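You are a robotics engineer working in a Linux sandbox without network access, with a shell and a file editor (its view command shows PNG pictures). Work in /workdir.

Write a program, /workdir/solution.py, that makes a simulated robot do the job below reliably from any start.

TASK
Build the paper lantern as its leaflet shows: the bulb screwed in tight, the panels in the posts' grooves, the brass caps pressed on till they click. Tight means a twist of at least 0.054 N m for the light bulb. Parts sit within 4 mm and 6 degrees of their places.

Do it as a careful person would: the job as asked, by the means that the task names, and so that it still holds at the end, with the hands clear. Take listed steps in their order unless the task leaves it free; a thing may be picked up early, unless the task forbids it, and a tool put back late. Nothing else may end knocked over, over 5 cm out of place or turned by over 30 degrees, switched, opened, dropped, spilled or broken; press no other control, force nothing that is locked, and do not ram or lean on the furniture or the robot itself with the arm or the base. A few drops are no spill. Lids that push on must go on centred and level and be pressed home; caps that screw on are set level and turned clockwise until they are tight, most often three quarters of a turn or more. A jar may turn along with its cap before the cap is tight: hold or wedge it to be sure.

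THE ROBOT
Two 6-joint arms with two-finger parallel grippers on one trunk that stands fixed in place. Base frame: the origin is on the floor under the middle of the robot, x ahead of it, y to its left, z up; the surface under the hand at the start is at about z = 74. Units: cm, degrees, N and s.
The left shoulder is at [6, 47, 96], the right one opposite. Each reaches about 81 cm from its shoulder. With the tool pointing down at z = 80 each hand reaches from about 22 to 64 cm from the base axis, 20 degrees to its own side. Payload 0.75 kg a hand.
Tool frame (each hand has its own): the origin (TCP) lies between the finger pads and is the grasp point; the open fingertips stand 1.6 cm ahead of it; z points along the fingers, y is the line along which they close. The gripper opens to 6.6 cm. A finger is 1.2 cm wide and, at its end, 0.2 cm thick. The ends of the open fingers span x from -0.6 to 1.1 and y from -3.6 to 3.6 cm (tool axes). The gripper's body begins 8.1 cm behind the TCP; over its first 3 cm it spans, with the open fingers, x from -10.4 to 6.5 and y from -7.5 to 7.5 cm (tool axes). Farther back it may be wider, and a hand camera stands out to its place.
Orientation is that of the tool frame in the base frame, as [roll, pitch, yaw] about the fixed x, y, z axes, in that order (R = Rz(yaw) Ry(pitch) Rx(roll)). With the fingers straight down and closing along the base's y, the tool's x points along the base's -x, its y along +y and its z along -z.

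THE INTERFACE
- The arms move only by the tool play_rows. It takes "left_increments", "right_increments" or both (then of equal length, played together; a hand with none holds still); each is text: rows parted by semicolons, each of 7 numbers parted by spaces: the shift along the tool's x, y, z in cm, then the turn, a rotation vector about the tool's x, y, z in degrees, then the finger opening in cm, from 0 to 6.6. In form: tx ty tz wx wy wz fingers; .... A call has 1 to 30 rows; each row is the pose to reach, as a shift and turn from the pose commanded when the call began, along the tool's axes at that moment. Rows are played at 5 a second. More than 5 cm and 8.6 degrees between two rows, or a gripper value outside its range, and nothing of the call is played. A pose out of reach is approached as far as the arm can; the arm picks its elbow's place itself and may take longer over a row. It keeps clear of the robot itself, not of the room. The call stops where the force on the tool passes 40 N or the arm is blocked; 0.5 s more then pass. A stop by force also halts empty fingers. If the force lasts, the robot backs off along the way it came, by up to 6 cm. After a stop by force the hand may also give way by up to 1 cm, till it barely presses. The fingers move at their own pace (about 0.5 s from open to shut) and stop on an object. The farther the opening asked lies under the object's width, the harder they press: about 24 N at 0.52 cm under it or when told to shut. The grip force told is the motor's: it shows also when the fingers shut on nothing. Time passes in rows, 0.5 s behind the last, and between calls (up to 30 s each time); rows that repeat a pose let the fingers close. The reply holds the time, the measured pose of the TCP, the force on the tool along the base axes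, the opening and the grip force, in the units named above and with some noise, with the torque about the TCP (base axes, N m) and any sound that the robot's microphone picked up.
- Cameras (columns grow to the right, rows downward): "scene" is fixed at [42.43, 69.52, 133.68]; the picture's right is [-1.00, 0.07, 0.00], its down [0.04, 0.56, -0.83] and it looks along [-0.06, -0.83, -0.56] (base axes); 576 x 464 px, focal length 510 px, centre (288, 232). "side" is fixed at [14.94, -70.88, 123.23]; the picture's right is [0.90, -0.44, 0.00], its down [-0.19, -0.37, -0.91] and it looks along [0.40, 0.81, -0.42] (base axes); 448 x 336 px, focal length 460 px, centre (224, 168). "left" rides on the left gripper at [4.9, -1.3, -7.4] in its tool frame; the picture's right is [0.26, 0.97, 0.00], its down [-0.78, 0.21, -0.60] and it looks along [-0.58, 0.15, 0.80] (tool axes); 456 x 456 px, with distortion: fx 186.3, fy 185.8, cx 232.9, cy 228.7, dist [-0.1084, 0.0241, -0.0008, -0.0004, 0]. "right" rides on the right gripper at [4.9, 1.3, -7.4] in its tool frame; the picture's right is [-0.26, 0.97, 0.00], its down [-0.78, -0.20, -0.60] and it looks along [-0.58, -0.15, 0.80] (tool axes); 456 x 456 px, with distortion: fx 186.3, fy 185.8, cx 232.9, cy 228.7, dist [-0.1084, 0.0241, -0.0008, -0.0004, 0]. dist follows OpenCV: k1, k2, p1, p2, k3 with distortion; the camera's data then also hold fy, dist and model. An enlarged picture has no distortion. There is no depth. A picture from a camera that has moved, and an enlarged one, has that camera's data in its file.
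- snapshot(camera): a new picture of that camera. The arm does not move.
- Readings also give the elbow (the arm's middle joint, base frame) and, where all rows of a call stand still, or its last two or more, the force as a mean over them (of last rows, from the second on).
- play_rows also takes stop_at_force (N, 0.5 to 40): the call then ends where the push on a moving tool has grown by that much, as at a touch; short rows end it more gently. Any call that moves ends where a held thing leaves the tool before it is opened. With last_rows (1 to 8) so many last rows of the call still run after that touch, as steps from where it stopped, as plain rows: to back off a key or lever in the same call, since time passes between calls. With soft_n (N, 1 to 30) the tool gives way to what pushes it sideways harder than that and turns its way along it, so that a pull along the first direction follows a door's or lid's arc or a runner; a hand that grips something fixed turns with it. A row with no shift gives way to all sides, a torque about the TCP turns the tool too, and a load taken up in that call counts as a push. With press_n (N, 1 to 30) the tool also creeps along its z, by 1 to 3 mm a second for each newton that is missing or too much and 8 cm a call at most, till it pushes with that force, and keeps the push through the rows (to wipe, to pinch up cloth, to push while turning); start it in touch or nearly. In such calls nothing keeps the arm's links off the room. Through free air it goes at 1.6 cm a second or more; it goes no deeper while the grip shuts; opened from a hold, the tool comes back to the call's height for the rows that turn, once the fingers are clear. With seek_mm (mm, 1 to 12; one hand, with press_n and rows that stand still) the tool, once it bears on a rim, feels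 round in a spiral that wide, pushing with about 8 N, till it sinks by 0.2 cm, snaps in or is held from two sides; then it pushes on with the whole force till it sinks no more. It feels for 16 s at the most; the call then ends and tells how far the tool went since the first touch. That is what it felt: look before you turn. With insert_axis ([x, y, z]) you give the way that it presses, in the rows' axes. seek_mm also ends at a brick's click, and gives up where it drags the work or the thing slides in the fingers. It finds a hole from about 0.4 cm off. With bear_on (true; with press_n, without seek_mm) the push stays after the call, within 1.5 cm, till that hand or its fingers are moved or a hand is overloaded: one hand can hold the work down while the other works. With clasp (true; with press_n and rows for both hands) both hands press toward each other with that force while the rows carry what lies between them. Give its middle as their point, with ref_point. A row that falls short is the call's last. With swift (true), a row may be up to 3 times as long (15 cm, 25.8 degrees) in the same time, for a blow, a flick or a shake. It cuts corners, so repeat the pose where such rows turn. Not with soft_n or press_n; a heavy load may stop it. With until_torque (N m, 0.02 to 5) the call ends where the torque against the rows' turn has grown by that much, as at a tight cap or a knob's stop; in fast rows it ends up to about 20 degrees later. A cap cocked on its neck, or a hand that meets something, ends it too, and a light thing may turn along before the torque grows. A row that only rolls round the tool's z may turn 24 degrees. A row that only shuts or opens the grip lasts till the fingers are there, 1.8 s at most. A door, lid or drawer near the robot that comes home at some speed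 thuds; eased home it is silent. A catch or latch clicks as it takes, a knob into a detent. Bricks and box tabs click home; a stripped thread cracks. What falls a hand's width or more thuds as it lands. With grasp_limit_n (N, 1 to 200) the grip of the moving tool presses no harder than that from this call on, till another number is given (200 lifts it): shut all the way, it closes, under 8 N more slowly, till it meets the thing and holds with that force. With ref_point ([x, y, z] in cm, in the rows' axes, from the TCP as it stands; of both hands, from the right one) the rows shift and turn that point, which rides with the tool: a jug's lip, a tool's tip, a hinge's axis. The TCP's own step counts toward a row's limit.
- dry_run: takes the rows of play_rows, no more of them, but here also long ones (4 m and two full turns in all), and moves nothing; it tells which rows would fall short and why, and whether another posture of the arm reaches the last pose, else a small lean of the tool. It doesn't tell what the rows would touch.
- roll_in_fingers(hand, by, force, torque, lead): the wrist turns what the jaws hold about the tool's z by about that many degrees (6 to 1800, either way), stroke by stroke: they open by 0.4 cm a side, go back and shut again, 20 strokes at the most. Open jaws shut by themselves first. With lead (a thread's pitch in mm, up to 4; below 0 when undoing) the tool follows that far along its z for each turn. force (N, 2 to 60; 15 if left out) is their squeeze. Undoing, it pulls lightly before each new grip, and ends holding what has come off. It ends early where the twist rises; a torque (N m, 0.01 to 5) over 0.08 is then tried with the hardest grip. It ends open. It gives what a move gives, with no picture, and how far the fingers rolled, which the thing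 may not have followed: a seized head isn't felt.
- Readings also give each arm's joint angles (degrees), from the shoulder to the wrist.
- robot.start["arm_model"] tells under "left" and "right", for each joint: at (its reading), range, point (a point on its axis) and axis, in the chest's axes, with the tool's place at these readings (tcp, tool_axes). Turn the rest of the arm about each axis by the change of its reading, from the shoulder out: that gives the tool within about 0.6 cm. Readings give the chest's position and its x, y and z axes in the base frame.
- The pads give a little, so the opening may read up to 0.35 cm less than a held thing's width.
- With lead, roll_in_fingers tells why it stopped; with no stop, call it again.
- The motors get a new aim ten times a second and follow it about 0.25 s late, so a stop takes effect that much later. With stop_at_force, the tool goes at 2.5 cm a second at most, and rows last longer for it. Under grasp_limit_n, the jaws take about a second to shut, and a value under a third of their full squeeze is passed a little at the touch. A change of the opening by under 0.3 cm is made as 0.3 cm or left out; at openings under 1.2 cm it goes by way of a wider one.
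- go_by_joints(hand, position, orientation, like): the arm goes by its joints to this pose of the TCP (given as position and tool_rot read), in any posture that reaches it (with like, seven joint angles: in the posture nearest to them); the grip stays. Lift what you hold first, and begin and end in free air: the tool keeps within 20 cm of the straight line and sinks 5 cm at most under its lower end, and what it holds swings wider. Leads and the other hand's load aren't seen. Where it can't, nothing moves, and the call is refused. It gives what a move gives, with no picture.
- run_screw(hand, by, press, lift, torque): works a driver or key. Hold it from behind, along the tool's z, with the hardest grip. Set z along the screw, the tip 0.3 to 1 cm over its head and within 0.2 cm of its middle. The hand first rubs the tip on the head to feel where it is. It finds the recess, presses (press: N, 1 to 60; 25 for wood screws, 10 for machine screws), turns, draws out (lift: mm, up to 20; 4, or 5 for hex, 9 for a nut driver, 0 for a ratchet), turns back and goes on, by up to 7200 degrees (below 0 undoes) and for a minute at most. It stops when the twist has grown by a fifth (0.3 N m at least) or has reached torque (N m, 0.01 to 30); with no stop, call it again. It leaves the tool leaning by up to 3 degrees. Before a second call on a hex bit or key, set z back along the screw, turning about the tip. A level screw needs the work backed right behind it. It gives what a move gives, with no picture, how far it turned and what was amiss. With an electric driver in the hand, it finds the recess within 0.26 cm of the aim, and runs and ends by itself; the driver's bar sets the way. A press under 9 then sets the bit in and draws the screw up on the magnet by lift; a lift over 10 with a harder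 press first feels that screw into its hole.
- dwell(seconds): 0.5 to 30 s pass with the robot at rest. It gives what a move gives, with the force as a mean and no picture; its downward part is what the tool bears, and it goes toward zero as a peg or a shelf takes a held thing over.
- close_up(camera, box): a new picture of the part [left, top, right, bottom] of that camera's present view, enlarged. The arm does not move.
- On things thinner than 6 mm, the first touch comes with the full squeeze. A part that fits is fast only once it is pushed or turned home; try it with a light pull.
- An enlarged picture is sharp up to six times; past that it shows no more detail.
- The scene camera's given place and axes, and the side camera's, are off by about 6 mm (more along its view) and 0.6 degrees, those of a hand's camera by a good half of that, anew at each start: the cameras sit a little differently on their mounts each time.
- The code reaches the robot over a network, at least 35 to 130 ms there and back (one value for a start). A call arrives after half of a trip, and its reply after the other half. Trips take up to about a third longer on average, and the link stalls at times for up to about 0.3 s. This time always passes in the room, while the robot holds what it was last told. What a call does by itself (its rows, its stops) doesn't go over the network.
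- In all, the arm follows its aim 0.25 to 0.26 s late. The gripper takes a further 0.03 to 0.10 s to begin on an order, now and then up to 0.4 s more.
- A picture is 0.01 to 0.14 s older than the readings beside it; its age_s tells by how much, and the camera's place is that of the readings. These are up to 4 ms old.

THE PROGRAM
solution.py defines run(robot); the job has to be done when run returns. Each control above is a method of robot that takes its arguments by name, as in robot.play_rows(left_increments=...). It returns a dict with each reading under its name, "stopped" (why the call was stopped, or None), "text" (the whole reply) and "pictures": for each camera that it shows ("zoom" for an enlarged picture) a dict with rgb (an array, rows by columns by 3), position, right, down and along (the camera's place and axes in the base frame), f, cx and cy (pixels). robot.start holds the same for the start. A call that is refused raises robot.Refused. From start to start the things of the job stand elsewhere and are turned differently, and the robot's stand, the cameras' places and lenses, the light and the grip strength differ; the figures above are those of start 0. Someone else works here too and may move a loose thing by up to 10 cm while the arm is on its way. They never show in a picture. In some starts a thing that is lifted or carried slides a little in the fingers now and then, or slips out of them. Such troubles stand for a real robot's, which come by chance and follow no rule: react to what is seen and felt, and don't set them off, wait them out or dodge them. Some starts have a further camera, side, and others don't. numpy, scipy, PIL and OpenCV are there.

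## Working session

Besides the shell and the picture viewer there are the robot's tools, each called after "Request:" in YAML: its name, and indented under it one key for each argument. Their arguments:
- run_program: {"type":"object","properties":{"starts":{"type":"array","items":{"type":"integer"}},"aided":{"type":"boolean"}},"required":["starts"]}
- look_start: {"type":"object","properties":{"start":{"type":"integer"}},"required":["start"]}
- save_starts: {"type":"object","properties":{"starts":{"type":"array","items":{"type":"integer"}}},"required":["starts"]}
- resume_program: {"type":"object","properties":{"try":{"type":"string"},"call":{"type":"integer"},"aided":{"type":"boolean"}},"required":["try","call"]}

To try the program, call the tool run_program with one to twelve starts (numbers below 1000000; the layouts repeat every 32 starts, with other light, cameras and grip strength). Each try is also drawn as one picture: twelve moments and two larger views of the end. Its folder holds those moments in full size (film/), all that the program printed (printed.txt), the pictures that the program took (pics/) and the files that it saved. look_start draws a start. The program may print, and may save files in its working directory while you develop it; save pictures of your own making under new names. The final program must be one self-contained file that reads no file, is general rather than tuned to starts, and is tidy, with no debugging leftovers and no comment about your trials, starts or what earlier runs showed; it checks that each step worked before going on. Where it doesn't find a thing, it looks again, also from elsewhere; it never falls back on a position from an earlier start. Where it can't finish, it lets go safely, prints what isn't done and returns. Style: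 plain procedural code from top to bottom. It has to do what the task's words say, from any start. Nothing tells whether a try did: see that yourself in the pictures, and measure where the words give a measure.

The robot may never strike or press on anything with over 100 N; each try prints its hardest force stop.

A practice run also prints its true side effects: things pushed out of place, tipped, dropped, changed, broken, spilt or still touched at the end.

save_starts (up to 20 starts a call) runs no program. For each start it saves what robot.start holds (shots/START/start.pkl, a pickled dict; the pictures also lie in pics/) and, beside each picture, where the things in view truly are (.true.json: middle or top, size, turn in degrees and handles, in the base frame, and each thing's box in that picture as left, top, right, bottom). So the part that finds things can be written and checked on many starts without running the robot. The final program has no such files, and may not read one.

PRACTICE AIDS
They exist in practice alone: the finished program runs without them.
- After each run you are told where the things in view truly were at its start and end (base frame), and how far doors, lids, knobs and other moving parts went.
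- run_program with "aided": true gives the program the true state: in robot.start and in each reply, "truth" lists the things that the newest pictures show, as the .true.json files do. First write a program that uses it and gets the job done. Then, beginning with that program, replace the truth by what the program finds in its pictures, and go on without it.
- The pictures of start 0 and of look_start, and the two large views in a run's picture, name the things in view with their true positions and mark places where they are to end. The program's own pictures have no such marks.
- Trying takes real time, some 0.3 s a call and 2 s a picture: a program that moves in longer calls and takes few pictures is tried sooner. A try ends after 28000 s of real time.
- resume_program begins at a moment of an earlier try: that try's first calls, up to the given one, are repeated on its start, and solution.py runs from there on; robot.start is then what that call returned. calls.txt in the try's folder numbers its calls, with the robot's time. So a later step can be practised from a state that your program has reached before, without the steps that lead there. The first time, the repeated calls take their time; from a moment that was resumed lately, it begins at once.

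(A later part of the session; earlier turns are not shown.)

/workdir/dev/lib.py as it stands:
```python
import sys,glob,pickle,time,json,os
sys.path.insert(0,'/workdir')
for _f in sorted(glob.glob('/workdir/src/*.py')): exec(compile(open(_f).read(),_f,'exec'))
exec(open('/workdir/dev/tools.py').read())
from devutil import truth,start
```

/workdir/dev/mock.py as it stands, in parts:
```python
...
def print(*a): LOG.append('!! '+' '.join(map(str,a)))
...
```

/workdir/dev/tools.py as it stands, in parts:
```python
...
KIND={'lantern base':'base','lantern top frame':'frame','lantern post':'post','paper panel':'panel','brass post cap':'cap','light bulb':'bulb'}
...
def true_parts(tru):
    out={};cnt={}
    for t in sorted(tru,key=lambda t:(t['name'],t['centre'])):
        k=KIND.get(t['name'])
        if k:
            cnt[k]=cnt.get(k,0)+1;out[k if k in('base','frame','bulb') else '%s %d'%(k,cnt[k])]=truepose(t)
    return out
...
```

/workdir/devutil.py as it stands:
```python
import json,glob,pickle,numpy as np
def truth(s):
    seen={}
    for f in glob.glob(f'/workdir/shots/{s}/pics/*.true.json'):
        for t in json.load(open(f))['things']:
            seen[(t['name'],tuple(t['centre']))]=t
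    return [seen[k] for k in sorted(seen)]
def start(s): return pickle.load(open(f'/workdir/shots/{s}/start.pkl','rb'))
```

Request:
run_program:
  starts: [187,191,192,193,194,195,196,197,198,199,200,201]

```text
start 187: the program ran to its end; ended at 1084 s after 586 calls; force stops 0; side effects: none; picture: runs/064_start187/film.png
truly, at the start (base frame, cm): lantern base middle [49.7, 2.8, 76.4], turned 33.0 degrees; lantern post middle [30.5, 23.3, 82.8], turned -90.0 degrees; lantern post middle [30.5, 18.1, 82.8], turned 90.0 degrees; lantern post middle [30.5, 12.9, 82.8], turned 0.0 degrees; lantern post middle [30.5, 7.7, 82.8], turned -90.0 degrees; paper panel middle [42.3, 20.0, 81.1], turned -90.0 degrees; paper panel middle [46.7, 20.0, 81.1], turned -90.0 degrees; paper panel middle [50.3, 20.0, 81.1], turned -90.0 degrees; paper panel middle [54.7, 20.0, 81.1], turned -90.0 degrees; lantern top frame middle [49.2, -16.7, 76.3], turned 74.0 degrees; light bulb middle [35.2, -0.6, 75.5], turned -73.0 degrees; brass post cap middle [26.7, -8.5, 74.8], turned 174.0 degrees; brass post cap middle [35.7, 11.7, 74.8], turned -160.0 degrees; brass post cap middle [36.5, 23.5, 74.8], turned -16.0 degrees; brass post cap middle [37.6, -11.5, 74.8], turned -51.0 degrees; carousel platter middle [44.5, 41.5, 76.3], turned -90.0 degrees
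truly, at the end (base frame, cm): lantern base middle [46.1, 6.4, 76.4], turned -1.0 degrees; lantern post middle [40.6, 1.1, 83.6], turned -1.0 degrees; lantern post middle [51.4, 0.9, 83.6], turned 89.0 degrees; lantern post middle [51.6, 11.7, 83.6], turned 179.0 degrees; lantern post middle [40.8, 11.9, 83.6], turned -91.0 degrees; paper panel middle [51.5, 6.3, 83.5], turned -91.0 degrees; paper panel middle [46.0, 0.9, 83.5], turned -1.0 degrees; paper panel middle [40.7, 6.5, 83.5], turned 89.0 degrees; paper panel middle [46.2, 11.7, 83.5], turned -1.0 degrees; lantern top frame middle [46.1, 6.3, 92.6], turned -91.0 degrees; light bulb middle [46.1, 6.4, 80.7], turned -113.0 degrees; brass post cap middle [40.6, 1.1, 92.7], turned -46.0 degrees; brass post cap middle [40.8, 11.9, 92.7], turned 123.0 degrees; brass post cap middle [51.6, 11.7, 92.7], turned 104.0 degrees; brass post cap middle [51.4, 0.9, 92.7], turned -92.0 degrees; tube shield middle [31.6, -34.8, 78.3], turned 90.0 degrees
The lantern is built.

start 191: the program ran to its end; ended at 1169 s after 661 calls; force stops 0; side effects: none; picture: runs/064_start191/film.png
truly, at the start (base frame, cm): lantern base middle [48.6, -9.2, 76.4], turned -84.0 degrees; lantern post middle [35.5, 13.3, 82.8], turned -90.0 degrees; lantern post middle [35.5, 8.1, 82.8], turned 90.0 degrees; lantern post middle [35.5, 2.9, 82.8], turned 0.0 degrees; lantern post middle [35.5, -2.3, 82.8], turned -90.0 degrees; paper panel middle [47.3, 10.0, 81.1], turned -90.0 degrees; paper panel middle [51.7, 10.0, 81.1], turned -90.0 degrees; paper panel middle [55.3, 10.0, 81.1], turned -90.0 degrees; paper panel middle [59.7, 10.0, 81.1], turned -90.0 degrees; lantern top frame middle [53.5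, -25.5, 76.3], turned -90.0 degrees; light bulb middle [60.5, -10.8, 75.5], turned -152.0 degrees; brass post cap middle [42.5, 2.7, 74.8], turned -42.0 degrees; brass post cap middle [41.7, 12.3, 74.8], turned 150.0 degrees; brass post cap middle [63.8, -18.8, 74.8], turned -124.0 degrees; brass post cap middle [36.7, -22.0, 74.8], turned -36.0 degrees; yellow valve middle [36.6, -39.2, 78.2], turned -90.0 degrees
truly, at the end (base frame, cm): lantern base middle [36.2, -14.2, 76.4], turned -76.0 degrees; lantern post middle [29.6, -10.3, 83.6], turned -76.0 degrees; lantern post middle [40.1, -7.7, 83.6], turned -166.0 degrees; lantern post middle [42.7, -18.2, 83.6], turned 104.0 degrees; lantern post middle [32.2, -20.8, 83.6], turned 14.0 degrees; paper panel middle [37.4, -19.5, 83.5], turned -166.0 degrees; paper panel middle [34.8, -9.0, 83.5], turned -166.0 degrees; paper panel middle [41.4, -13.0, 83.5], turned -76.0 degrees; paper panel middle [30.9, -15.6, 83.5], turned -75.0 degrees; lantern top frame middle [36.2, -14.2, 92.6], turned 13.0 degrees; light bulb middle [36.2, -14.2, 80.7], turned -86.0 degrees; brass post cap middle [29.6, -10.3, 92.7], turned 98.0 degrees; brass post cap middle [40.1, -7.7, 92.7], turned 75.0 degrees; brass post cap middle [42.7, -18.2, 92.7], turned -80.0 degrees; brass post cap middle [32.2, -20.8, 92.7], turned -161.0 degrees
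The lantern is built.

start 192: the program ran to its end; ended at 1330 s after 755 calls; force stops 0; side effects: none; picture: runs/064_start192/film.png
truly, at the start (base frame, cm): lantern base middle [49.4, 0.5, 76.4], turned 94.0 degrees; lantern post middle [35.5, 23.3, 82.8], turned -90.0 degrees; lantern post middle [35.5, 18.1, 82.8], turned 90.0 degrees; lantern post middle [35.5, 12.9, 82.8], turned 0.0 degrees; lantern post middle [35.5, 7.7, 82.8], turned -90.0 degrees; paper panel middle [47.3, 20.0, 81.1], turned -90.0 degrees; paper panel middle [51.7, 20.0, 81.1], turned -90.0 degrees; paper panel middle [55.3, 20.0, 81.1], turned -90.0 degrees; paper panel middle [59.7, 20.0, 81.1], turned -90.0 degrees; lantern top frame middle [54.3, -17.5, 76.3], turned -88.0 degrees; light bulb middle [41.3, -21.4, 75.5], turned 72.0 degrees; brass post cap middle [32.6, 1.3, 74.8], turned -7.0 degrees; brass post cap middle [42.9, 22.5, 74.8], turned 21.0 degrees; brass post cap middle [29.8, -8.8, 74.8], turned 36.0 degrees; brass post cap middle [62.2, -6.9, 74.8], turned -163.0 degrees; yellow valve middle [36.6, -29.2, 78.2], turned -90.0 degrees
truly, at the end (base frame, cm): lantern base middle [45.3, 6.5, 76.4], turned 87.0 degrees; lantern post middle [51.1, 11.5, 83.6], turned 176.0 degrees; lantern post middle [50.4, 0.8, 83.6], turned 87.0 degrees; lantern post middle [40.3, 12.2, 83.6], turned -93.0 degrees; lantern post middle [39.6, 1.4, 83.6], turned -3.0 degrees; paper panel middle [45.0, 1.2, 83.5], turned -4.0 degrees; paper panel middle [40.0, 6.8, 83.5], turned 87.0 degrees; paper panel middle [45.6, 11.8, 83.5], turned -3.0 degrees; paper panel middle [50.8, 6.2, 83.5], turned -93.0 degrees; lantern top frame middle [45.4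, 6.4, 92.6], turned -94.0 degrees; light bulb middle [45.3, 6.5, 80.7], turned -105.0 degrees; brass post cap middle [51.1, 11.5, 92.7], turned 52.0 degrees; brass post cap middle [40.3, 12.2, 92.7], turned 119.0 degrees; brass post cap middle [39.6, 1.4, 92.7], turned -91.0 degrees; brass post cap middle [50.4, 0.8, 92.7], turned -108.0 degrees; tube shield middle [36.6, -34.7, 78.3], turned 90.0 degrees
Trouble: panel 4 does not get over its place.
The lantern is built.

start 193: the program ran to its end; ended at 1011 s after 591 calls; force stops 0; side effects: none; picture: runs/064_start193/film.png
truly, at the start (base frame, cm): lantern base middle [54.1, -18.1, 76.4], turned -177.0 degrees; lantern post middle [35.5, 3.3, 82.8], turned -90.0 degrees; lantern post middle [35.5, -1.9, 82.8], turned 90.0 degrees; lantern post middle [35.5, -7.1, 82.8], turned 0.0 degrees; lantern post middle [35.5, -12.3, 82.8], turned -90.0 degrees; paper panel middle [47.3, 0.0, 81.1], turned -90.0 degrees; paper panel middle [51.7, 0.0, 81.1], turned -90.0 degrees; paper panel middle [55.3, 0.0, 81.1], turned -90.0 degrees; paper panel middle [59.7, 0.0, 81.1], turned -90.0 degrees; lantern top frame middle [55.1, -36.9, 76.3], turned -112.0 degrees; light bulb middle [31.8, -36.8, 75.5], turned 71.0 degrees; brass post cap middle [43.0, -27.9, 74.8], turned -53.0 degrees; brass post cap middle [41.8, 6.1, 74.8], turned 105.0 degrees; brass post cap middle [38.3, -30.0, 74.8], turned -10.0 degrees; brass post cap middle [37.3, -18.5, 74.8], turned -93.0 degrees; yellow valve middle [36.6, -49.3, 78.2], turned -90.0 degrees
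truly, at the end (base frame, cm): lantern base middle [44.7, -14.6, 76.4], turned 179.0 degrees; lantern post middle [39.2, -19.9, 83.6], turned -1.0 degrees; lantern post middle [50.0, -20.2, 83.6], turned 89.0 degrees; lantern post middle [39.4, -9.1, 83.6], turned -91.0 degrees; lantern post middle [50.2, -9.4, 83.6], turned 179.0 degrees; paper panel middle [44.5, -20.0, 83.5], turned 178.0 degrees; paper panel middle [44.8, -9.2, 83.5], turned 178.0 degrees; paper panel middle [39.3, -14.5, 83.5], turned -91.0 degrees; paper panel middle [50.1, -14.8, 83.5], turned -91.0 degrees; lantern top frame middle [44.7, -14.6, 92.6], turned 179.0 degrees; light bulb middle [44.7, -14.6, 80.7], turned -100.0 degrees; brass post cap middle [50.2, -9.4, 92.7], turned 148.0 degrees; brass post cap middle [39.0, 12.7, 74.8], turned -154.0 degrees; brass post cap middle [50.0, -20.2, 92.7], turned -120.0 degrees; brass post cap middle [39.2, -19.8, 92.7], turned -59.0 degrees; carousel column middle [33.5, 43.0, 77.6], turned 90.0 degrees
Trouble: base is no longer in the hand.
Trouble: cap 3 is not where it was.
Trouble: cap 3 is out of reach.
Trouble: cap 3 is out of reach.
Trouble: cap 3 is out of reach.
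Trouble: cap 3 is out of reach.
Trouble: cap 3 is out of reach.
Trouble: cap 3 is out of reach.
Stopped: a step has failed again and again.
Not done: cap.

start 194: the program ran to its end; ended at 1248 s after 746 calls; force stops 0; side effects: none; picture: runs/064_start194/film.png
truly, at the start (base frame, cm): lantern base middle [49.7, 3.8, 76.4], turned 143.0 degrees; lantern post middle [35.5, 23.3, 82.8], turned -90.0 degrees; lantern post middle [35.5, 18.1, 82.8], turned 90.0 degrees; lantern post middle [35.5, 12.9, 82.8], turned 0.0 degrees; lantern post middle [35.5, 7.7, 82.8], turned -90.0 degrees; paper panel middle [47.3, 20.0, 81.1], turned -90.0 degrees; paper panel middle [51.7, 20.0, 81.1], turned -90.0 degrees; paper panel middle [55.3, 20.0, 81.1], turned -90.0 degrees; paper panel middle [59.7, 20.0, 81.1], turned -90.0 degrees; lantern top frame middle [52.0, -16.2, 76.3], turned -97.0 degrees; light bulb middle [39.2, -13.3, 75.5], turned -69.0 degrees; brass post cap middle [31.2, -12.1, 74.8], turned 54.0 degrees; brass post cap middle [40.0, -20.6, 74.8], turned 67.0 degrees; brass post cap middle [62.8, -3.3, 74.8], turned -24.0 degrees; brass post cap middle [30.6, -4.7, 74.8], turned 25.0 degrees; yellow valve middle [36.6, -29.3, 78.2], turned -90.0 degrees
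truly, at the end (base frame, cm): lantern base middle [44.8, 7.0, 76.4], turned 178.0 degrees; lantern post middle [39.5, 12.6, 83.6], turned -92.0 degrees; lantern post middle [50.0, 1.4, 83.6], turned 88.0 degrees; lantern post middle [50.3, 12.3, 83.6], turned 178.0 degrees; lantern post middle [39.2, 1.8, 83.6], turned -2.0 degrees; paper panel middle [44.9, 12.4, 83.5], turned 178.0 degrees; paper panel middle [39.4, 7.2, 83.5], turned -92.0 degrees; paper panel middle [50.2, 6.8, 83.5], turned -92.0 degrees; paper panel middle [44.6, 1.6, 83.5], turned -2.0 degrees; lantern top frame middle [44.8, 7.1, 92.6], turned -92.0 degrees; light bulb middle [44.8, 7.0, 80.7], turned -107.0 degrees; brass post cap middle [50.3, 12.3, 92.7], turned 63.0 degrees; brass post cap middle [39.2, 1.8, 92.7], turned -72.0 degrees; brass post cap middle [50.0, 1.4, 92.7], turned -59.0 degrees; brass post cap middle [39.5, 12.6, 92.7], turned -166.0 degrees; tube shield middle [36.6, -34.8, 78.3], turned 90.0 degrees
Trouble: cap 2 is no longer in the hand.
The lantern is built.

start 195: the program ran to its end; ended at 1279 s after 754 calls; force stops 0; side effects: none; picture: runs/064_start195/film.png
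truly, at the start (base frame, cm): lantern base middle [53.0, -2.2, 76.4], turned 19.0 degrees; lantern post middle [30.5, 18.3, 82.8], turned -90.0 degrees; lantern post middle [30.5, 13.1, 82.8], turned 90.0 degrees; lantern post middle [30.5, 7.9, 82.8], turned 0.0 degrees; lantern post middle [30.5, 2.7, 82.8], turned -90.0 degrees; paper panel middle [42.3, 15.0, 81.1], turned -90.0 degrees; paper panel middle [46.7, 15.0, 81.1], turned -90.0 degrees; paper panel middle [50.3, 15.0, 81.1], turned -90.0 degrees; paper panel middle [54.7, 15.0, 81.1], turned -90.0 degrees; lantern top frame middle [53.3, -20.4, 76.3], turned -96.0 degrees; light bulb middle [39.3, 2.0, 75.5], turned 54.0 degrees; brass post cap middle [41.7, -17.3, 74.8], turned 153.0 degrees; brass post cap middle [36.2, -12.8, 74.8], turned -29.0 degrees; brass post cap middle [40.9, -9.5, 74.8], turned 121.0 degrees; brass post cap middle [39.1, -27.0, 74.8], turned 0.0 degrees; yellow valve middle [31.6, -34.3, 78.2], turned -90.0 degrees
truly, at the end (base frame, cm): lantern base middle [40.2, 1.5, 76.4], turned -1.0 degrees; lantern post middle [34.7, -3.8, 83.6], turned -1.0 degrees; lantern post middle [45.7, 6.9, 83.6], turned 179.0 degrees; lantern post middle [45.5, -4.0, 83.6], turned 89.0 degrees; lantern post middle [34.8, 7.1, 83.6], turned -91.0 degrees; paper panel middle [40.1, -3.9, 83.5], turned -1.0 degrees; paper panel middle [40.2, 7.0, 83.5], turned -1.0 degrees; paper panel middle [45.6, 1.5, 83.5], turned -91.0 degrees; paper panel middle [34.8, 1.6, 83.5], turned -91.0 degrees; lantern top frame middle [40.2, 1.5, 92.6], turned -91.0 degrees; light bulb middle [40.2, 1.5, 80.7], turned -32.0 degrees; brass post cap middle [45.6, -4.0, 92.7], turned -104.0 degrees; brass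 post cap middle [45.7, 6.9, 92.7], turned -90.0 degrees; brass post cap middle [34.7, -3.8, 92.7], turned 167.0 degrees; brass post cap middle [34.8, 7.1, 92.7], turned 29.0 degrees; yellow valve middle [31.6, -34.3, 78.2], turned -90.0 degrees
Trouble: post 1 is not at its seat.
Trouble: cap 2 is no longer in the hand.
The lantern is built.

start 196: the program ran to its end; ended at 1138 s after 652 calls; force stops 0; side effects: none; picture: runs/064_start196/film.png
truly, at the start (base frame, cm): lantern base middle [47.7, 3.8, 76.4], turned -102.0 degrees; lantern post middle [35.5, 23.3, 82.8], turned -90.0 degrees; lantern post middle [35.5, 18.1, 82.8], turned 90.0 degrees; lantern post middle [35.5, 12.9, 82.8], turned 0.0 degrees; lantern post middle [35.5, 7.7, 82.8], turned -90.0 degrees; paper panel middle [47.3, 20.0, 81.1], turned -90.0 degrees; paper panel middle [51.7, 20.0, 81.1], turned -90.0 degrees; paper panel middle [55.3, 20.0, 81.1], turned -90.0 degrees; paper panel middle [59.7, 20.0, 81.1], turned -90.0 degrees; lantern top frame middle [48.7, -15.7, 76.3], turned -4.0 degrees; light bulb middle [60.3, 6.6, 75.5], turned -100.0 degrees; brass post cap middle [42.1, 23.9, 74.8], turned 54.0 degrees; brass post cap middle [32.2, -0.8, 74.8], turned 5.0 degrees; brass post cap middle [30.7, 3.2, 74.8], turned 84.0 degrees; brass post cap middle [34.1, -11.6, 74.8], turned 112.0 degrees; yellow valve middle [36.6, -29.3, 78.2], turned -90.0 degrees
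truly, at the end (base frame, cm): lantern base middle [45.3, 7.0, 76.4], turned -92.0 degrees; lantern post middle [50.9, 12.3, 83.6], turned 179.0 degrees; lantern post middle [50.6, 1.5, 83.6], turned 88.0 degrees; lantern post middle [40.1, 12.6, 83.6], turned -92.0 degrees; lantern post middle [39.7, 1.7, 83.6], turned -1.0 degrees; paper panel middle [45.4, 12.5, 83.5], turned -1.0 degrees; paper panel middle [39.9, 7.2, 83.5], turned 88.0 degrees; paper panel middle [50.7, 7.0, 83.5], turned -92.0 degrees; paper panel middle [45.2, 1.6, 83.5], turned -1.0 degrees; lantern top frame middle [45.3, 7.0, 92.6], turned 89.0 degrees; light bulb middle [45.3, 7.0, 80.7], turned -153.0 degrees; brass post cap middle [40.1, 12.6, 92.7], turned 103.0 degrees; brass post cap middle [39.7, 1.6, 92.7], turned -106.0 degrees; brass post cap middle [50.9, 12.4, 92.7], turned 67.0 degrees; brass post cap middle [50.6, 1.5, 92.7], turned -89.0 degrees; tube shield middle [36.6, -34.8, 78.3], turned 90.0 degrees
Trouble: no free way.
The lantern is built.

start 197: the program ran to its end; ended at 1271 s after 647 calls; force stops 0; side effects: none; picture: runs/064_start197/film.png
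truly, at the start (base frame, cm): lantern base middle [47.5, 8.6, 76.4], turned 99.0 degrees; lantern post middle [35.5, 28.3, 82.8], turned -90.0 degrees; lantern post middle [35.5, 23.1, 82.8], turned 90.0 degrees; lantern post middle [35.5, 17.9, 82.8], turned 0.0 degrees; lantern post middle [35.5, 12.7, 82.8], turned -90.0 degrees; paper panel middle [47.3, 25.0, 81.1], turned -90.0 degrees; paper panel middle [51.7, 25.0, 81.1], turned -90.0 degrees; paper panel middle [55.3, 25.0, 81.1], turned -90.0 degrees; paper panel middle [59.7, 25.0, 81.1], turned -90.0 degrees; lantern top frame middle [50.4, -13.2, 76.3], turned -177.0 degrees; light bulb middle [61.4, -4.5, 75.5], turned -105.0 degrees; brass post cap middle [67.2, 8.1, 74.8], turned 142.0 degrees; brass post cap middle [33.9, -4.3, 74.8], turned 4.0 degrees; brass post cap middle [29.9, 25.1, 74.8], turned 36.0 degrees; brass post cap middle [43.3, 20.2, 74.8], turned 136.0 degrees; carousel platter middle [49.5, 46.5, 76.3], turned -90.0 degrees
truly, at the end (base frame, cm): lantern base middle [45.1, 7.6, 76.4], turned 89.0 degrees; lantern post middle [39.6, 2.3, 83.6], turned 0.0 degrees; lantern post middle [50.4, 2.2, 83.6], turned 89.0 degrees; lantern post middle [39.8, 13.1, 83.6], turned -91.0 degrees; lantern post middle [50.6, 13.0, 83.6], turned 179.0 degrees; paper panel middle [45.1, 13.0, 83.5], turned -1.0 degrees; paper panel middle [39.7, 7.7, 83.5], turned 90.0 degrees; paper panel middle [50.5, 7.6, 83.5], turned -91.0 degrees; paper panel middle [45.0, 2.2, 83.5], turned 0.0 degrees; lantern top frame middle [45.1, 7.6, 92.6], turned -91.0 degrees; light bulb middle [45.1, 7.6, 80.7], turned -75.0 degrees; brass post cap middle [39.6, 2.3, 92.7], turned 30.0 degrees; brass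 post cap middle [50.4, 2.3, 92.7], turned -107.0 degrees; brass post cap middle [39.8, 13.0, 92.7], turned -163.0 degrees; brass post cap middle [50.6, 13.0, 92.7], turned 78.0 degrees; tube shield middle [36.6, -29.8, 78.3], turned 90.0 degrees
The lantern is built.

start 198: the program ran to its end; ended at 1215 s after 681 calls; force stops 0; side effects: none; picture: runs/064_start198/film.png
truly, at the start (base frame, cm): lantern base middle [49.7, 3.4, 76.4], turned 61.0 degrees; lantern post middle [35.5, 23.3, 82.8], turned -90.0 degrees; lantern post middle [35.5, 18.1, 82.8], turned 90.0 degrees; lantern post middle [35.5, 12.9, 82.8], turned 0.0 degrees; lantern post middle [35.5, 7.7, 82.8], turned -90.0 degrees; paper panel middle [47.3, 20.0, 81.1], turned -90.0 degrees; paper panel middle [51.7, 20.0, 81.1], turned -90.0 degrees; paper panel middle [55.3, 20.0, 81.1], turned -90.0 degrees; paper panel middle [59.7, 20.0, 81.1], turned -90.0 degrees; lantern top frame middle [53.3, -14.9, 76.3], turned -90.0 degrees; light bulb middle [35.5, -14.0, 75.5], turned -178.0 degrees; brass post cap middle [42.8, -20.8, 74.8], turned -126.0 degrees; brass post cap middle [28.7, 7.7, 74.8], turned -66.0 degrees; brass post cap middle [63.8, -7.2, 74.8], turned 177.0 degrees; brass post cap middle [34.2, -6.2, 74.8], turned 75.0 degrees; yellow valve middle [36.6, -29.3, 78.2], turned -90.0 degrees
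truly, at the end (base frame, cm): lantern base middle [45.8, 6.4, 76.4], turned 89.0 degrees; lantern post middle [51.3, 11.7, 83.6], turned 179.0 degrees; lantern post middle [51.1, 0.9, 83.6], turned 89.0 degrees; lantern post middle [40.4, 11.9, 83.6], turned -91.0 degrees; lantern post middle [40.2, 1.0, 83.6], turned -1.0 degrees; paper panel middle [45.8, 11.8, 83.5], turned -1.0 degrees; paper panel middle [40.3, 6.4, 83.5], turned -91.0 degrees; paper panel middle [51.2, 6.3, 83.5], turned -91.0 degrees; paper panel middle [45.6, 0.9, 83.5], turned -1.0 degrees; lantern top frame middle [45.7, 6.3, 92.6], turned 89.0 degrees; light bulb middle [45.8, 6.4, 80.7], turned -97.0 degrees; brass post cap middle [40.2, 1.0, 92.7], turned -171.0 degrees; brass post cap middle [51.3, 11.7, 92.7], turned 116.0 degrees; brass post cap middle [40.4, 11.9, 92.7], turned -85.0 degrees; brass post cap middle [51.1, 0.9, 92.7], turned -79.0 degrees; tube shield middle [36.6, -34.8, 78.3], turned 90.0 degrees
Trouble: base is not where it was.
The lantern is built.

start 199: the program ran to its end; ended at 1289 s after 742 calls; force stops 0; side effects: none; picture: runs/064_start199/film.png
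truly, at the start (base frame, cm): lantern base middle [53.5, -0.7, 76.4], turned -102.0 degrees; lantern post middle [30.5, 18.3, 82.8], turned -90.0 degrees; lantern post middle [30.5, 13.1, 82.8], turned 90.0 degrees; lantern post middle [30.5, 7.9, 82.8], turned 0.0 degrees; lantern post middle [30.5, 2.7, 82.8], turned -90.0 degrees; paper panel middle [42.3, 15.0, 81.1], turned -90.0 degrees; paper panel middle [46.7, 15.0, 81.1], turned -90.0 degrees; paper panel middle [50.3, 15.0, 81.1], turned -90.0 degrees; paper panel middle [54.7, 15.0, 81.1], turned -90.0 degrees; lantern top frame middle [53.0, -18.8, 76.3], turned 165.0 degrees; light bulb middle [38.1, -6.9, 75.5], turned -29.0 degrees; brass post cap middle [26.0, -10.4, 74.8], turned -139.0 degrees; brass post cap middle [39.4, -21.5, 74.8], turned -105.0 degrees; brass post cap middle [54.7, -31.3, 74.8], turned 137.0 degrees; brass post cap middle [36.8, -27.0, 74.8], turned -16.0 degrees; yellow valve middle [31.6, -34.3, 78.2], turned -90.0 degrees
truly, at the end (base frame, cm): lantern base middle [40.2, 1.7, 76.4], turned -90.0 degrees; lantern post middle [34.8, -3.7, 83.6], turned 0.0 degrees; lantern post middle [45.6, 7.1, 83.6], turned -180.0 degrees; lantern post middle [45.6, -3.7, 83.6], turned 90.0 degrees; lantern post middle [34.8, 7.1, 83.6], turned -90.0 degrees; paper panel middle [45.7, 1.7, 83.5], turned -90.0 degrees; paper panel middle [40.2, 7.1, 83.5], turned 0.0 degrees; paper panel middle [40.2, -3.7, 83.5], turned 0.0 degrees; paper panel middle [34.8, 1.7, 83.5], turned -90.0 degrees; lantern top frame middle [40.2, 1.7, 92.6], turned -180.0 degrees; light bulb middle [40.2, 1.7, 80.7], turned -50.0 degrees; brass post cap middle [45.6, 7.1, 92.7], turned -30.0 degrees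; brass post cap middle [45.7, -3.7, 92.7], turned 161.0 degrees; brass post cap middle [34.8, -3.7, 92.7], turned -71.0 degrees; brass post cap middle [34.8, 7.1, 92.7], turned -135.0 degrees; yellow valve middle [31.6, -34.3, 78.2], turned -90.0 degrees
Trouble: frame is not where it was.
The lantern is built.

start 200: the program ran to its end; ended at 1042 s after 617 calls; force stops 0; side effects: none; picture: runs/064_start200/film.png
truly, at the start (base frame, cm): lantern base middle [53.7, -17.5, 76.4], turned -133.0 degrees; lantern post middle [35.5, 3.3, 82.8], turned -90.0 degrees; lantern post middle [35.5, -1.9, 82.8], turned 90.0 degrees; lantern post middle [35.5, -7.1, 82.8], turned 0.0 degrees; lantern post middle [35.5, -12.3, 82.8], turned -90.0 degrees; paper panel middle [47.3, 0.0, 81.1], turned -90.0 degrees; paper panel middle [51.7, 0.0, 81.1], turned -90.0 degrees; paper panel middle [55.3, 0.0, 81.1], turned -90.0 degrees; paper panel middle [59.7, 0.0, 81.1], turned -90.0 degrees; lantern top frame middle [57.8, -38.6, 76.3], turned -89.0 degrees; light bulb middle [42.1, -38.6, 75.5], turned -156.0 degrees; brass post cap middle [41.7, -0.4, 74.8], turned -117.0 degrees; brass post cap middle [30.1, 7.8, 74.8], turned -2.0 degrees; brass post cap middle [39.6, -19.5, 74.8], turned -23.0 degrees; brass post cap middle [38.3, -31.6, 74.8], turned -142.0 degrees; white valve middle [42.2, -49.3, 78.2], turned -90.0 degrees
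truly, at the end (base frame, cm): lantern base middle [43.1, -21.6, 76.4], turned -136.0 degrees; lantern post middle [42.9, -29.2, 83.6], turned 44.0 degrees; lantern post middle [35.4, -21.5, 83.6], turned -46.0 degrees; lantern post middle [50.7, -21.7, 83.6], turned 134.0 degrees; lantern post middle [43.2, -13.9, 83.6], turned -136.0 degrees; paper panel middle [46.8, -25.5, 83.5], turned -136.0 degrees; paper panel middle [39.3, -17.7, 83.5], turned -136.0 degrees; paper panel middle [39.1, -25.3, 83.5], turned 134.0 degrees; paper panel middle [46.9, -17.8, 83.5], turned 134.0 degrees; lantern top frame middle [43.1, -21.6, 92.6], turned -136.0 degrees; light bulb middle [43.1, -21.6, 80.7], turned -28.0 degrees; brass post cap middle [42.9, -29.2, 92.7], turned -112.0 degrees; brass post cap middle [43.2, -13.9, 92.7], turned 90.0 degrees; brass post cap middle [50.7, -21.7, 92.7], turned -75.0 degrees; brass post cap middle [35.4, -21.5, 92.7], turned -118.0 degrees
The lantern is built.

start 201: the program ran to its end; ended at 1208 s after 709 calls; force stops 0; side effects: none; picture: runs/064_start201/film.png
truly, at the start (base frame, cm): lantern base middle [56.0, -16.3, 76.4], turned -125.0 degrees; lantern post middle [35.5, 3.3, 82.8], turned -90.0 degrees; lantern post middle [35.5, -1.9, 82.8], turned 90.0 degrees; lantern post middle [35.5, -7.1, 82.8], turned 0.0 degrees; lantern post middle [35.5, -12.3, 82.8], turned -90.0 degrees; paper panel middle [47.3, 0.0, 81.1], turned -90.0 degrees; paper panel middle [51.7, 0.0, 81.1], turned -90.0 degrees; paper panel middle [55.3, 0.0, 81.1], turned -90.0 degrees; paper panel middle [59.7, 0.0, 81.1], turned -90.0 degrees; lantern top frame middle [52.6, -35.4, 76.3], turned -96.0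 degrees; light bulb middle [38.5, -26.8, 75.5], turned -121.0 degrees; brass post cap middle [41.8, -11.8, 74.8], turned -69.0 degrees; brass post cap middle [42.4, 5.2, 74.8], turned -109.0 degrees; brass post cap middle [34.2, 11.9, 74.8], turned 117.0 degrees; brass post cap middle [42.2, -1.0, 74.8], turned 20.0 degrees; carousel platter middle [49.5, 21.5, 76.3], turned -90.0 degrees
truly, at the end (base frame, cm): lantern base middle [36.2, -25.9, 76.4], turned -107.0 degrees; lantern post middle [29.5, -29.4, 83.6], turned -17.0 degrees; lantern post middle [39.7, -32.6, 83.6], turned 72.0 degrees; lantern post middle [32.6, -19.1, 83.6], turned -108.0 degrees; lantern post middle [43.0, -22.4, 83.6], turned 162.0 degrees; paper panel middle [37.8, -20.7, 83.5], turned -17.0 degrees; paper panel middle [34.6, -31.0, 83.5], turned 162.0 degrees; paper panel middle [31.1, -24.2, 83.5], turned -108.0 degrees; paper panel middle [41.4, -27.5, 83.5], turned -108.0 degrees; lantern top frame middle [36.2, -25.9, 92.6], turned -18.0 degrees; light bulb middle [36.2, -25.9, 80.7], turned -56.0 degrees; brass post cap middle [29.5, -29.4, 92.7], turned 148.0 degrees; brass post cap middle [39.7, -32.6, 92.7], turned -79.0 degrees; brass post cap middle [32.6, -19.1, 92.7], turned 104.0 degrees; brass post cap middle [42.9, -22.4, 92.7], turned 100.0 degrees
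Trouble: cap 1 has left its seat.
The lantern is built.
```

```bash
cd /workdir && ./lg 064_start193 | grep -n -B6 -A14 "cap 3 is not where" | cut -c1-200; echo; ./lg 064_start196 | grep -B8 -A6 "no free way" | cut -c1-220; echo; ./lg 064_start201 see | grep -B16 -A12 "has left its seat" | cut -c1-160
```

```text
406-[579 989s] CHECKPOINT press_caps 13
407-[579 989s] ===== fit_next cap
408-[579 989s] pick_up right cap 3 lean 18 az 91 at [-1.    0.    1.26] [42.12  5.47 74.85] yaw 106.4 tilt 92.3
409-[581 997s]    see 581 right cap 3 q0.00 n268 s0 REJECTED [0. 0. 0.] [0. 0. 0.]
410-[582 997s]    see 582 side cap 3 q0.00 n67 s0 REJECTED [0. 0. 0.] [0. 0. 0.]
411-[582 997s] lose cap 3
412:[582 997s] !! Trouble: cap 3 is not where it was.
413-[587 1001s]    see 587 left cap 3 q0.34 n75 s1 REJECTED [0.18 0.   0.11] [1.1 0.3 0.2]
414-[587 1001s]    see 587 left cap 3 q0.41 n107 s4 REJECTED [-0.04  0.04  0.13] [14.2 -1.9 -0. ]
415-[587 1001s]    see 587 left cap 3 q0.25 n98 s2 REJECTED [ 0.01 -0.43  0.12] [-4.4  2.   0. ]
416-[587 1001s]    see 587 left cap 3 q0.34 n82 s1 REJECTED [0.01 0.23 0.1 ] [ 8.8 -0.1  0.2]
417-[587 1001s]    see 587 left cap 3 q0.39 n79 s1 REJECTED [-0.02  0.46  0.1 ] [-1.1 -0.5 -0. ]
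418-[587 1001s]    see 587 left cap 3 q0.31 n74 s4 REJECTED [ 0.06 -0.92 -0.27] [-4.5 -0.5 -0.1]
419-[587 1001s]    see 587 left cap 3 q0.24 n80 s5 REJECTED [ 0.11 -0.77  0.15] [-14.7  -0.9  -0. ]
420-[587 1001s]    see 587 left cap 3 q0.29 n97 s5 REJECTED [ 0.12 -0.93  0.09] [-9.   1.1 -0.1]
421-[587 1001s]    see 587 left cap 3 q0.28 n100 s3 REJECTED [ 0.11 -0.74 -0.32] [-3.3 -0.2  0. ]
422-[587 1001s]    see 587 left cap 3 q0.39 n76 s1 REJECTED [ 0.01  0.5  -0.16] [-0.6 -0.3  0. ]
423-[587 1001s]   -> examine left camera cap 3 [37.42 14.08] True [39.48 12.35 74.85] yaw 116.7 tilt 90.1
424-[587 1001s] !! Trouble: cap 3 is out of reach.
425-[587 1001s] !! Trouble: cap 3 is out of reach.
426-[588 1001s] !! Trouble: cap 3 is out of reach.

[8 7s] ===== find 
[10 7s]   -> examine scene camera racks [36.  15.5] True [35.85 16.27 74.  ] yaw -0.1 tilt 0.0
[10 7s] ===== calibrate left
[31 60s]   -> calibrate left [-0.34  0.32  0.03  2.48  0.12  0.95] sd [0.58 0.21 0.16 0.08 0.1  0.35]
[32 66s] ===== calibrate right
[54 122s]   -> calibrate right [ 0.26 -0.36 -0.02 -0.93  0.13  0.29] sd [0.56 0.2  0.14 0.08 0.07 0.35]
[55 126s] ===== locate_racks
[56 131s]    reply play_rows left hand out of reach, approached as far as the arm can: row 21 (row 21: the arm would meet the robot's body; short by 0.6 cm and 1.0 degrees)
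[57 132s] !! Trouble: no free way.
[59 135s]   -> examine left camera racks [35.85 16.27] True [35.5  15.8  74.01] yaw 0.0 tilt 0.0
[60 135s]   -> locate_racks [35.55 15.72 74.01] yaw 0.4 tilt 0.1
[60 135s] ===== read_grooves
[62 140s]   -> note_grooves post 1 [1. 0.]
[62 140s]   -> note_grooves post 2 read yaw 2
[62 140s]   -> note_grooves post 3 read yaw 92

[683 1178s] make_sure_of panel 4
[684 1178s]    see 684 right base q0.80 n177 s2  [ 0.01 -0.02 -0.03] [-0.   0.1  0. ]
[684 1178s]    see 684 right panel 4 q0.39 n44 s2 REJECTED [-0.09 -0.03 -0.06] [ 0.3 -0.1  0. ]
[686 1184s]    see 686 right base q0.45 n134 s14  [ 0.09  0.31 -0.1 ] [0.3 0.  0.2]
[686 1184s]    see 686 right panel 4 q0.50 n154 s1  [-0.03 -0.04 -0.02] [ 0.  -0.  -0.1]
[689 1194s]    see 689 right base q0.58 n271 s2  [ 0.1  -0.03  0.04] [-0.  -0.1 -0.1]
[689 1194s]    see 689 right panel 4 q0.73 n192 s6  [ 0.02 -0.01  0.08] [-0.3  0.1 -0.2]
[689 1194s] make_sure_of frame
[690 1194s]    see 690 scene base q0.77 n83 s0  [-0.  0. -0.] [-0. -0.  0.]
[690 1194s]    see 690 scene frame q0.65 n175 s10  [ 0.07  0.09 -0.05] [ 0. -0.  0.]
[690 1194s] make_sure_of cap 1
[691 1194s]    see 691 right frame q0.73 n497 s6  [ 0.04 -0.01  0.01] [-0.   0.1  0.2]
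[691 1194s]    see 691 right cap 1 q0.28 n59 s3 REJECTED [-0.   -0.02  0.01] [0.2 0.  0. ]
[693 1197s]    see 693 right frame q0.75 n375 s6  [ 0.02 -0.   -0.01] [-0.1  0.   0.3]
[693 1197s]    see 693 right cap 1 q0.26 n60 s1 REJECTED [-0.   -0.01  0.01] [0.2 0.  0. ]
[693 1197s] lose cap 1
[693 1197s] !! Trouble: cap 1 has left its seat.
[694 1197s]    see 694 right cap 1 q0.83 n122 s1  [-0.1  -0.11 -0.05] [-0.1 -0.6  0.1]
[694 1197s]   -> is_at cap 1 True
[694 1197s] make_sure_of post 1
[695 1197s]    see 695 left base q0.57 n96 s0  [ 0.  0. -0.] [ 0. -0.  0.]
[695 1197s]    see 695 left post 1 q0.96 n116 s1  [-0.    0.01 -0.  ] [ 0.  -0.  -0.4]
[695 1197s] make_sure_of post 2
[696 1197s]    see 696 left base q0.59 n96 s0  [ 0.  0. -0.] [-0. -0. -0.]
[696 1197s]    see 696 left post 2 q0.95 n78 s0  [-0.    0.01 -0.  ] [-0.  -0.   0.1]
[696 1197s] make_sure_of post 3
[697 1197s]    see 697 right base q0.57 n241 s2  [-0.03  0.   -0.  ] [ 0.   0.  -0.1]
[697 1197s]    see 697 right post 3 q0.83 n193 s1  [ 0.01  0.01 -0.  ] [-0.   0.   0.1]
[697 1197s] make_sure_of post 4
```

View /workdir/runs/064_start193/film.png

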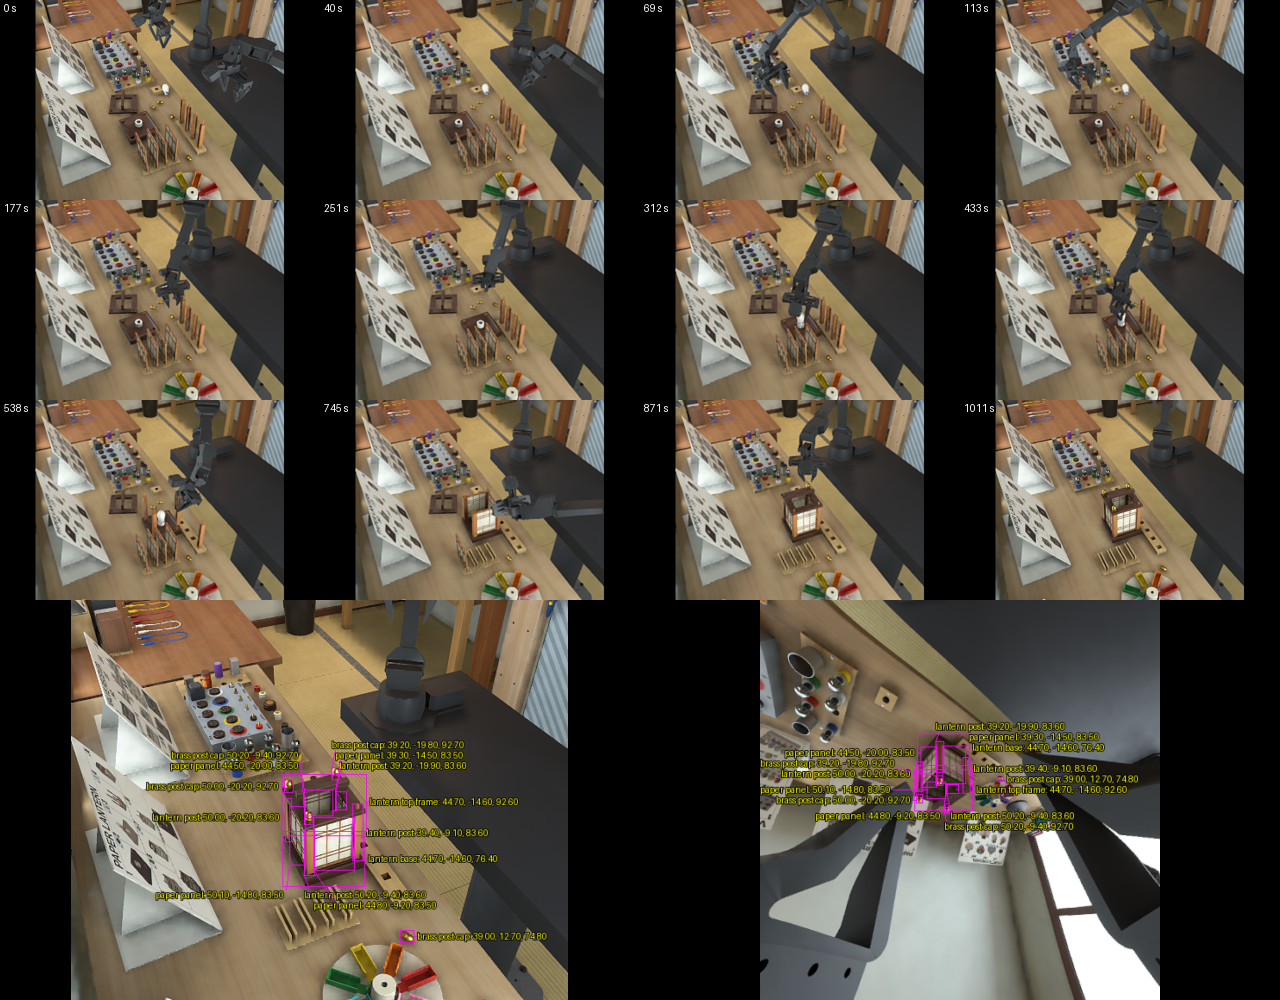

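```bash
cd /workdir && cat > /tmp/nb.py <<'E'
exec(open('/workdir/dev/lib.py').read())
import collections
D=collections.defaultdict(list)
for s in range(32):
    if not os.path.exists(f'/workdir/shots/{s}'): continue
    T=truth(s);P=true_parts(T);r=P['post 1'][:3,3]+(0,7.8,0)
    for t in T:
        if t['name'] in KIND: continue
        c=np.array(t.get('centre',t.get('top')))-r
        if -62<c[1]<45 and c[0]<45: D[t['name'],tuple(np.round(c[:2]/1.5).astype(int))].append(np.r_[c,t['size'],t.get('yaw',0)])
for k,v in sorted(D.items(),key=lambda kv:kv[1][0][1]):
    v=np.array(v);print('%-26s'%k[0][:26],len(v),v.mean(0).round(1),'sd',v.std(0)[[0,1,6]].round(1))
E
python3 /tmp/nb.py | cut -c1-120; cat dev/t_take.py | head -30
```

```text
yellow valve               15 [  1.1 -44.8   4.2   2.9   2.9   7.8 -90. ] sd [0. 0. 0.]
white valve                6 [  6.7 -44.8   4.2   2.9   2.9   7.8 -90. ] sd [0. 0. 0.]
carousel platter           5 [ 14.   26.    2.3  21.6  20.9   4.6 -90. ] sd [0. 0. 0.]
exec(open('/workdir/dev/lib.py').read())
def lean_of(T): return round(np.arccos(min(1,-T[2,2]))/DEG*(1 if T[2,0]<=0 else -1)),round(heading(T[:3,2])/DEG)
s=int(sys.argv[1]);cell=start_cell(Fake(start(s)));put_truth(cell,truth(s))
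for a in sys.argv[2:]:
  x,y,w=map(float,a.split(','));site=flat_pose(x,y,w*DEG);print('site',a)
  for n in parts(cell,'cap','bulb','frame'):
    print(n,pose_of(cell,n)[:2,3].round(1),'now %.1f'%best_taking(cell,n),*['%s %.1f'%(k,best_taking(imagine_built(cell,site,k),n)) for k in GOALS if list(GOALS).index(k)<=list(GOALS).index(kind_of(n))],'stroke',max(free_stroke(imagine_built(cell,site,'bulb'),h,site@shift(0,0,9.5))[0] for h in HANDS)/DEG)
```

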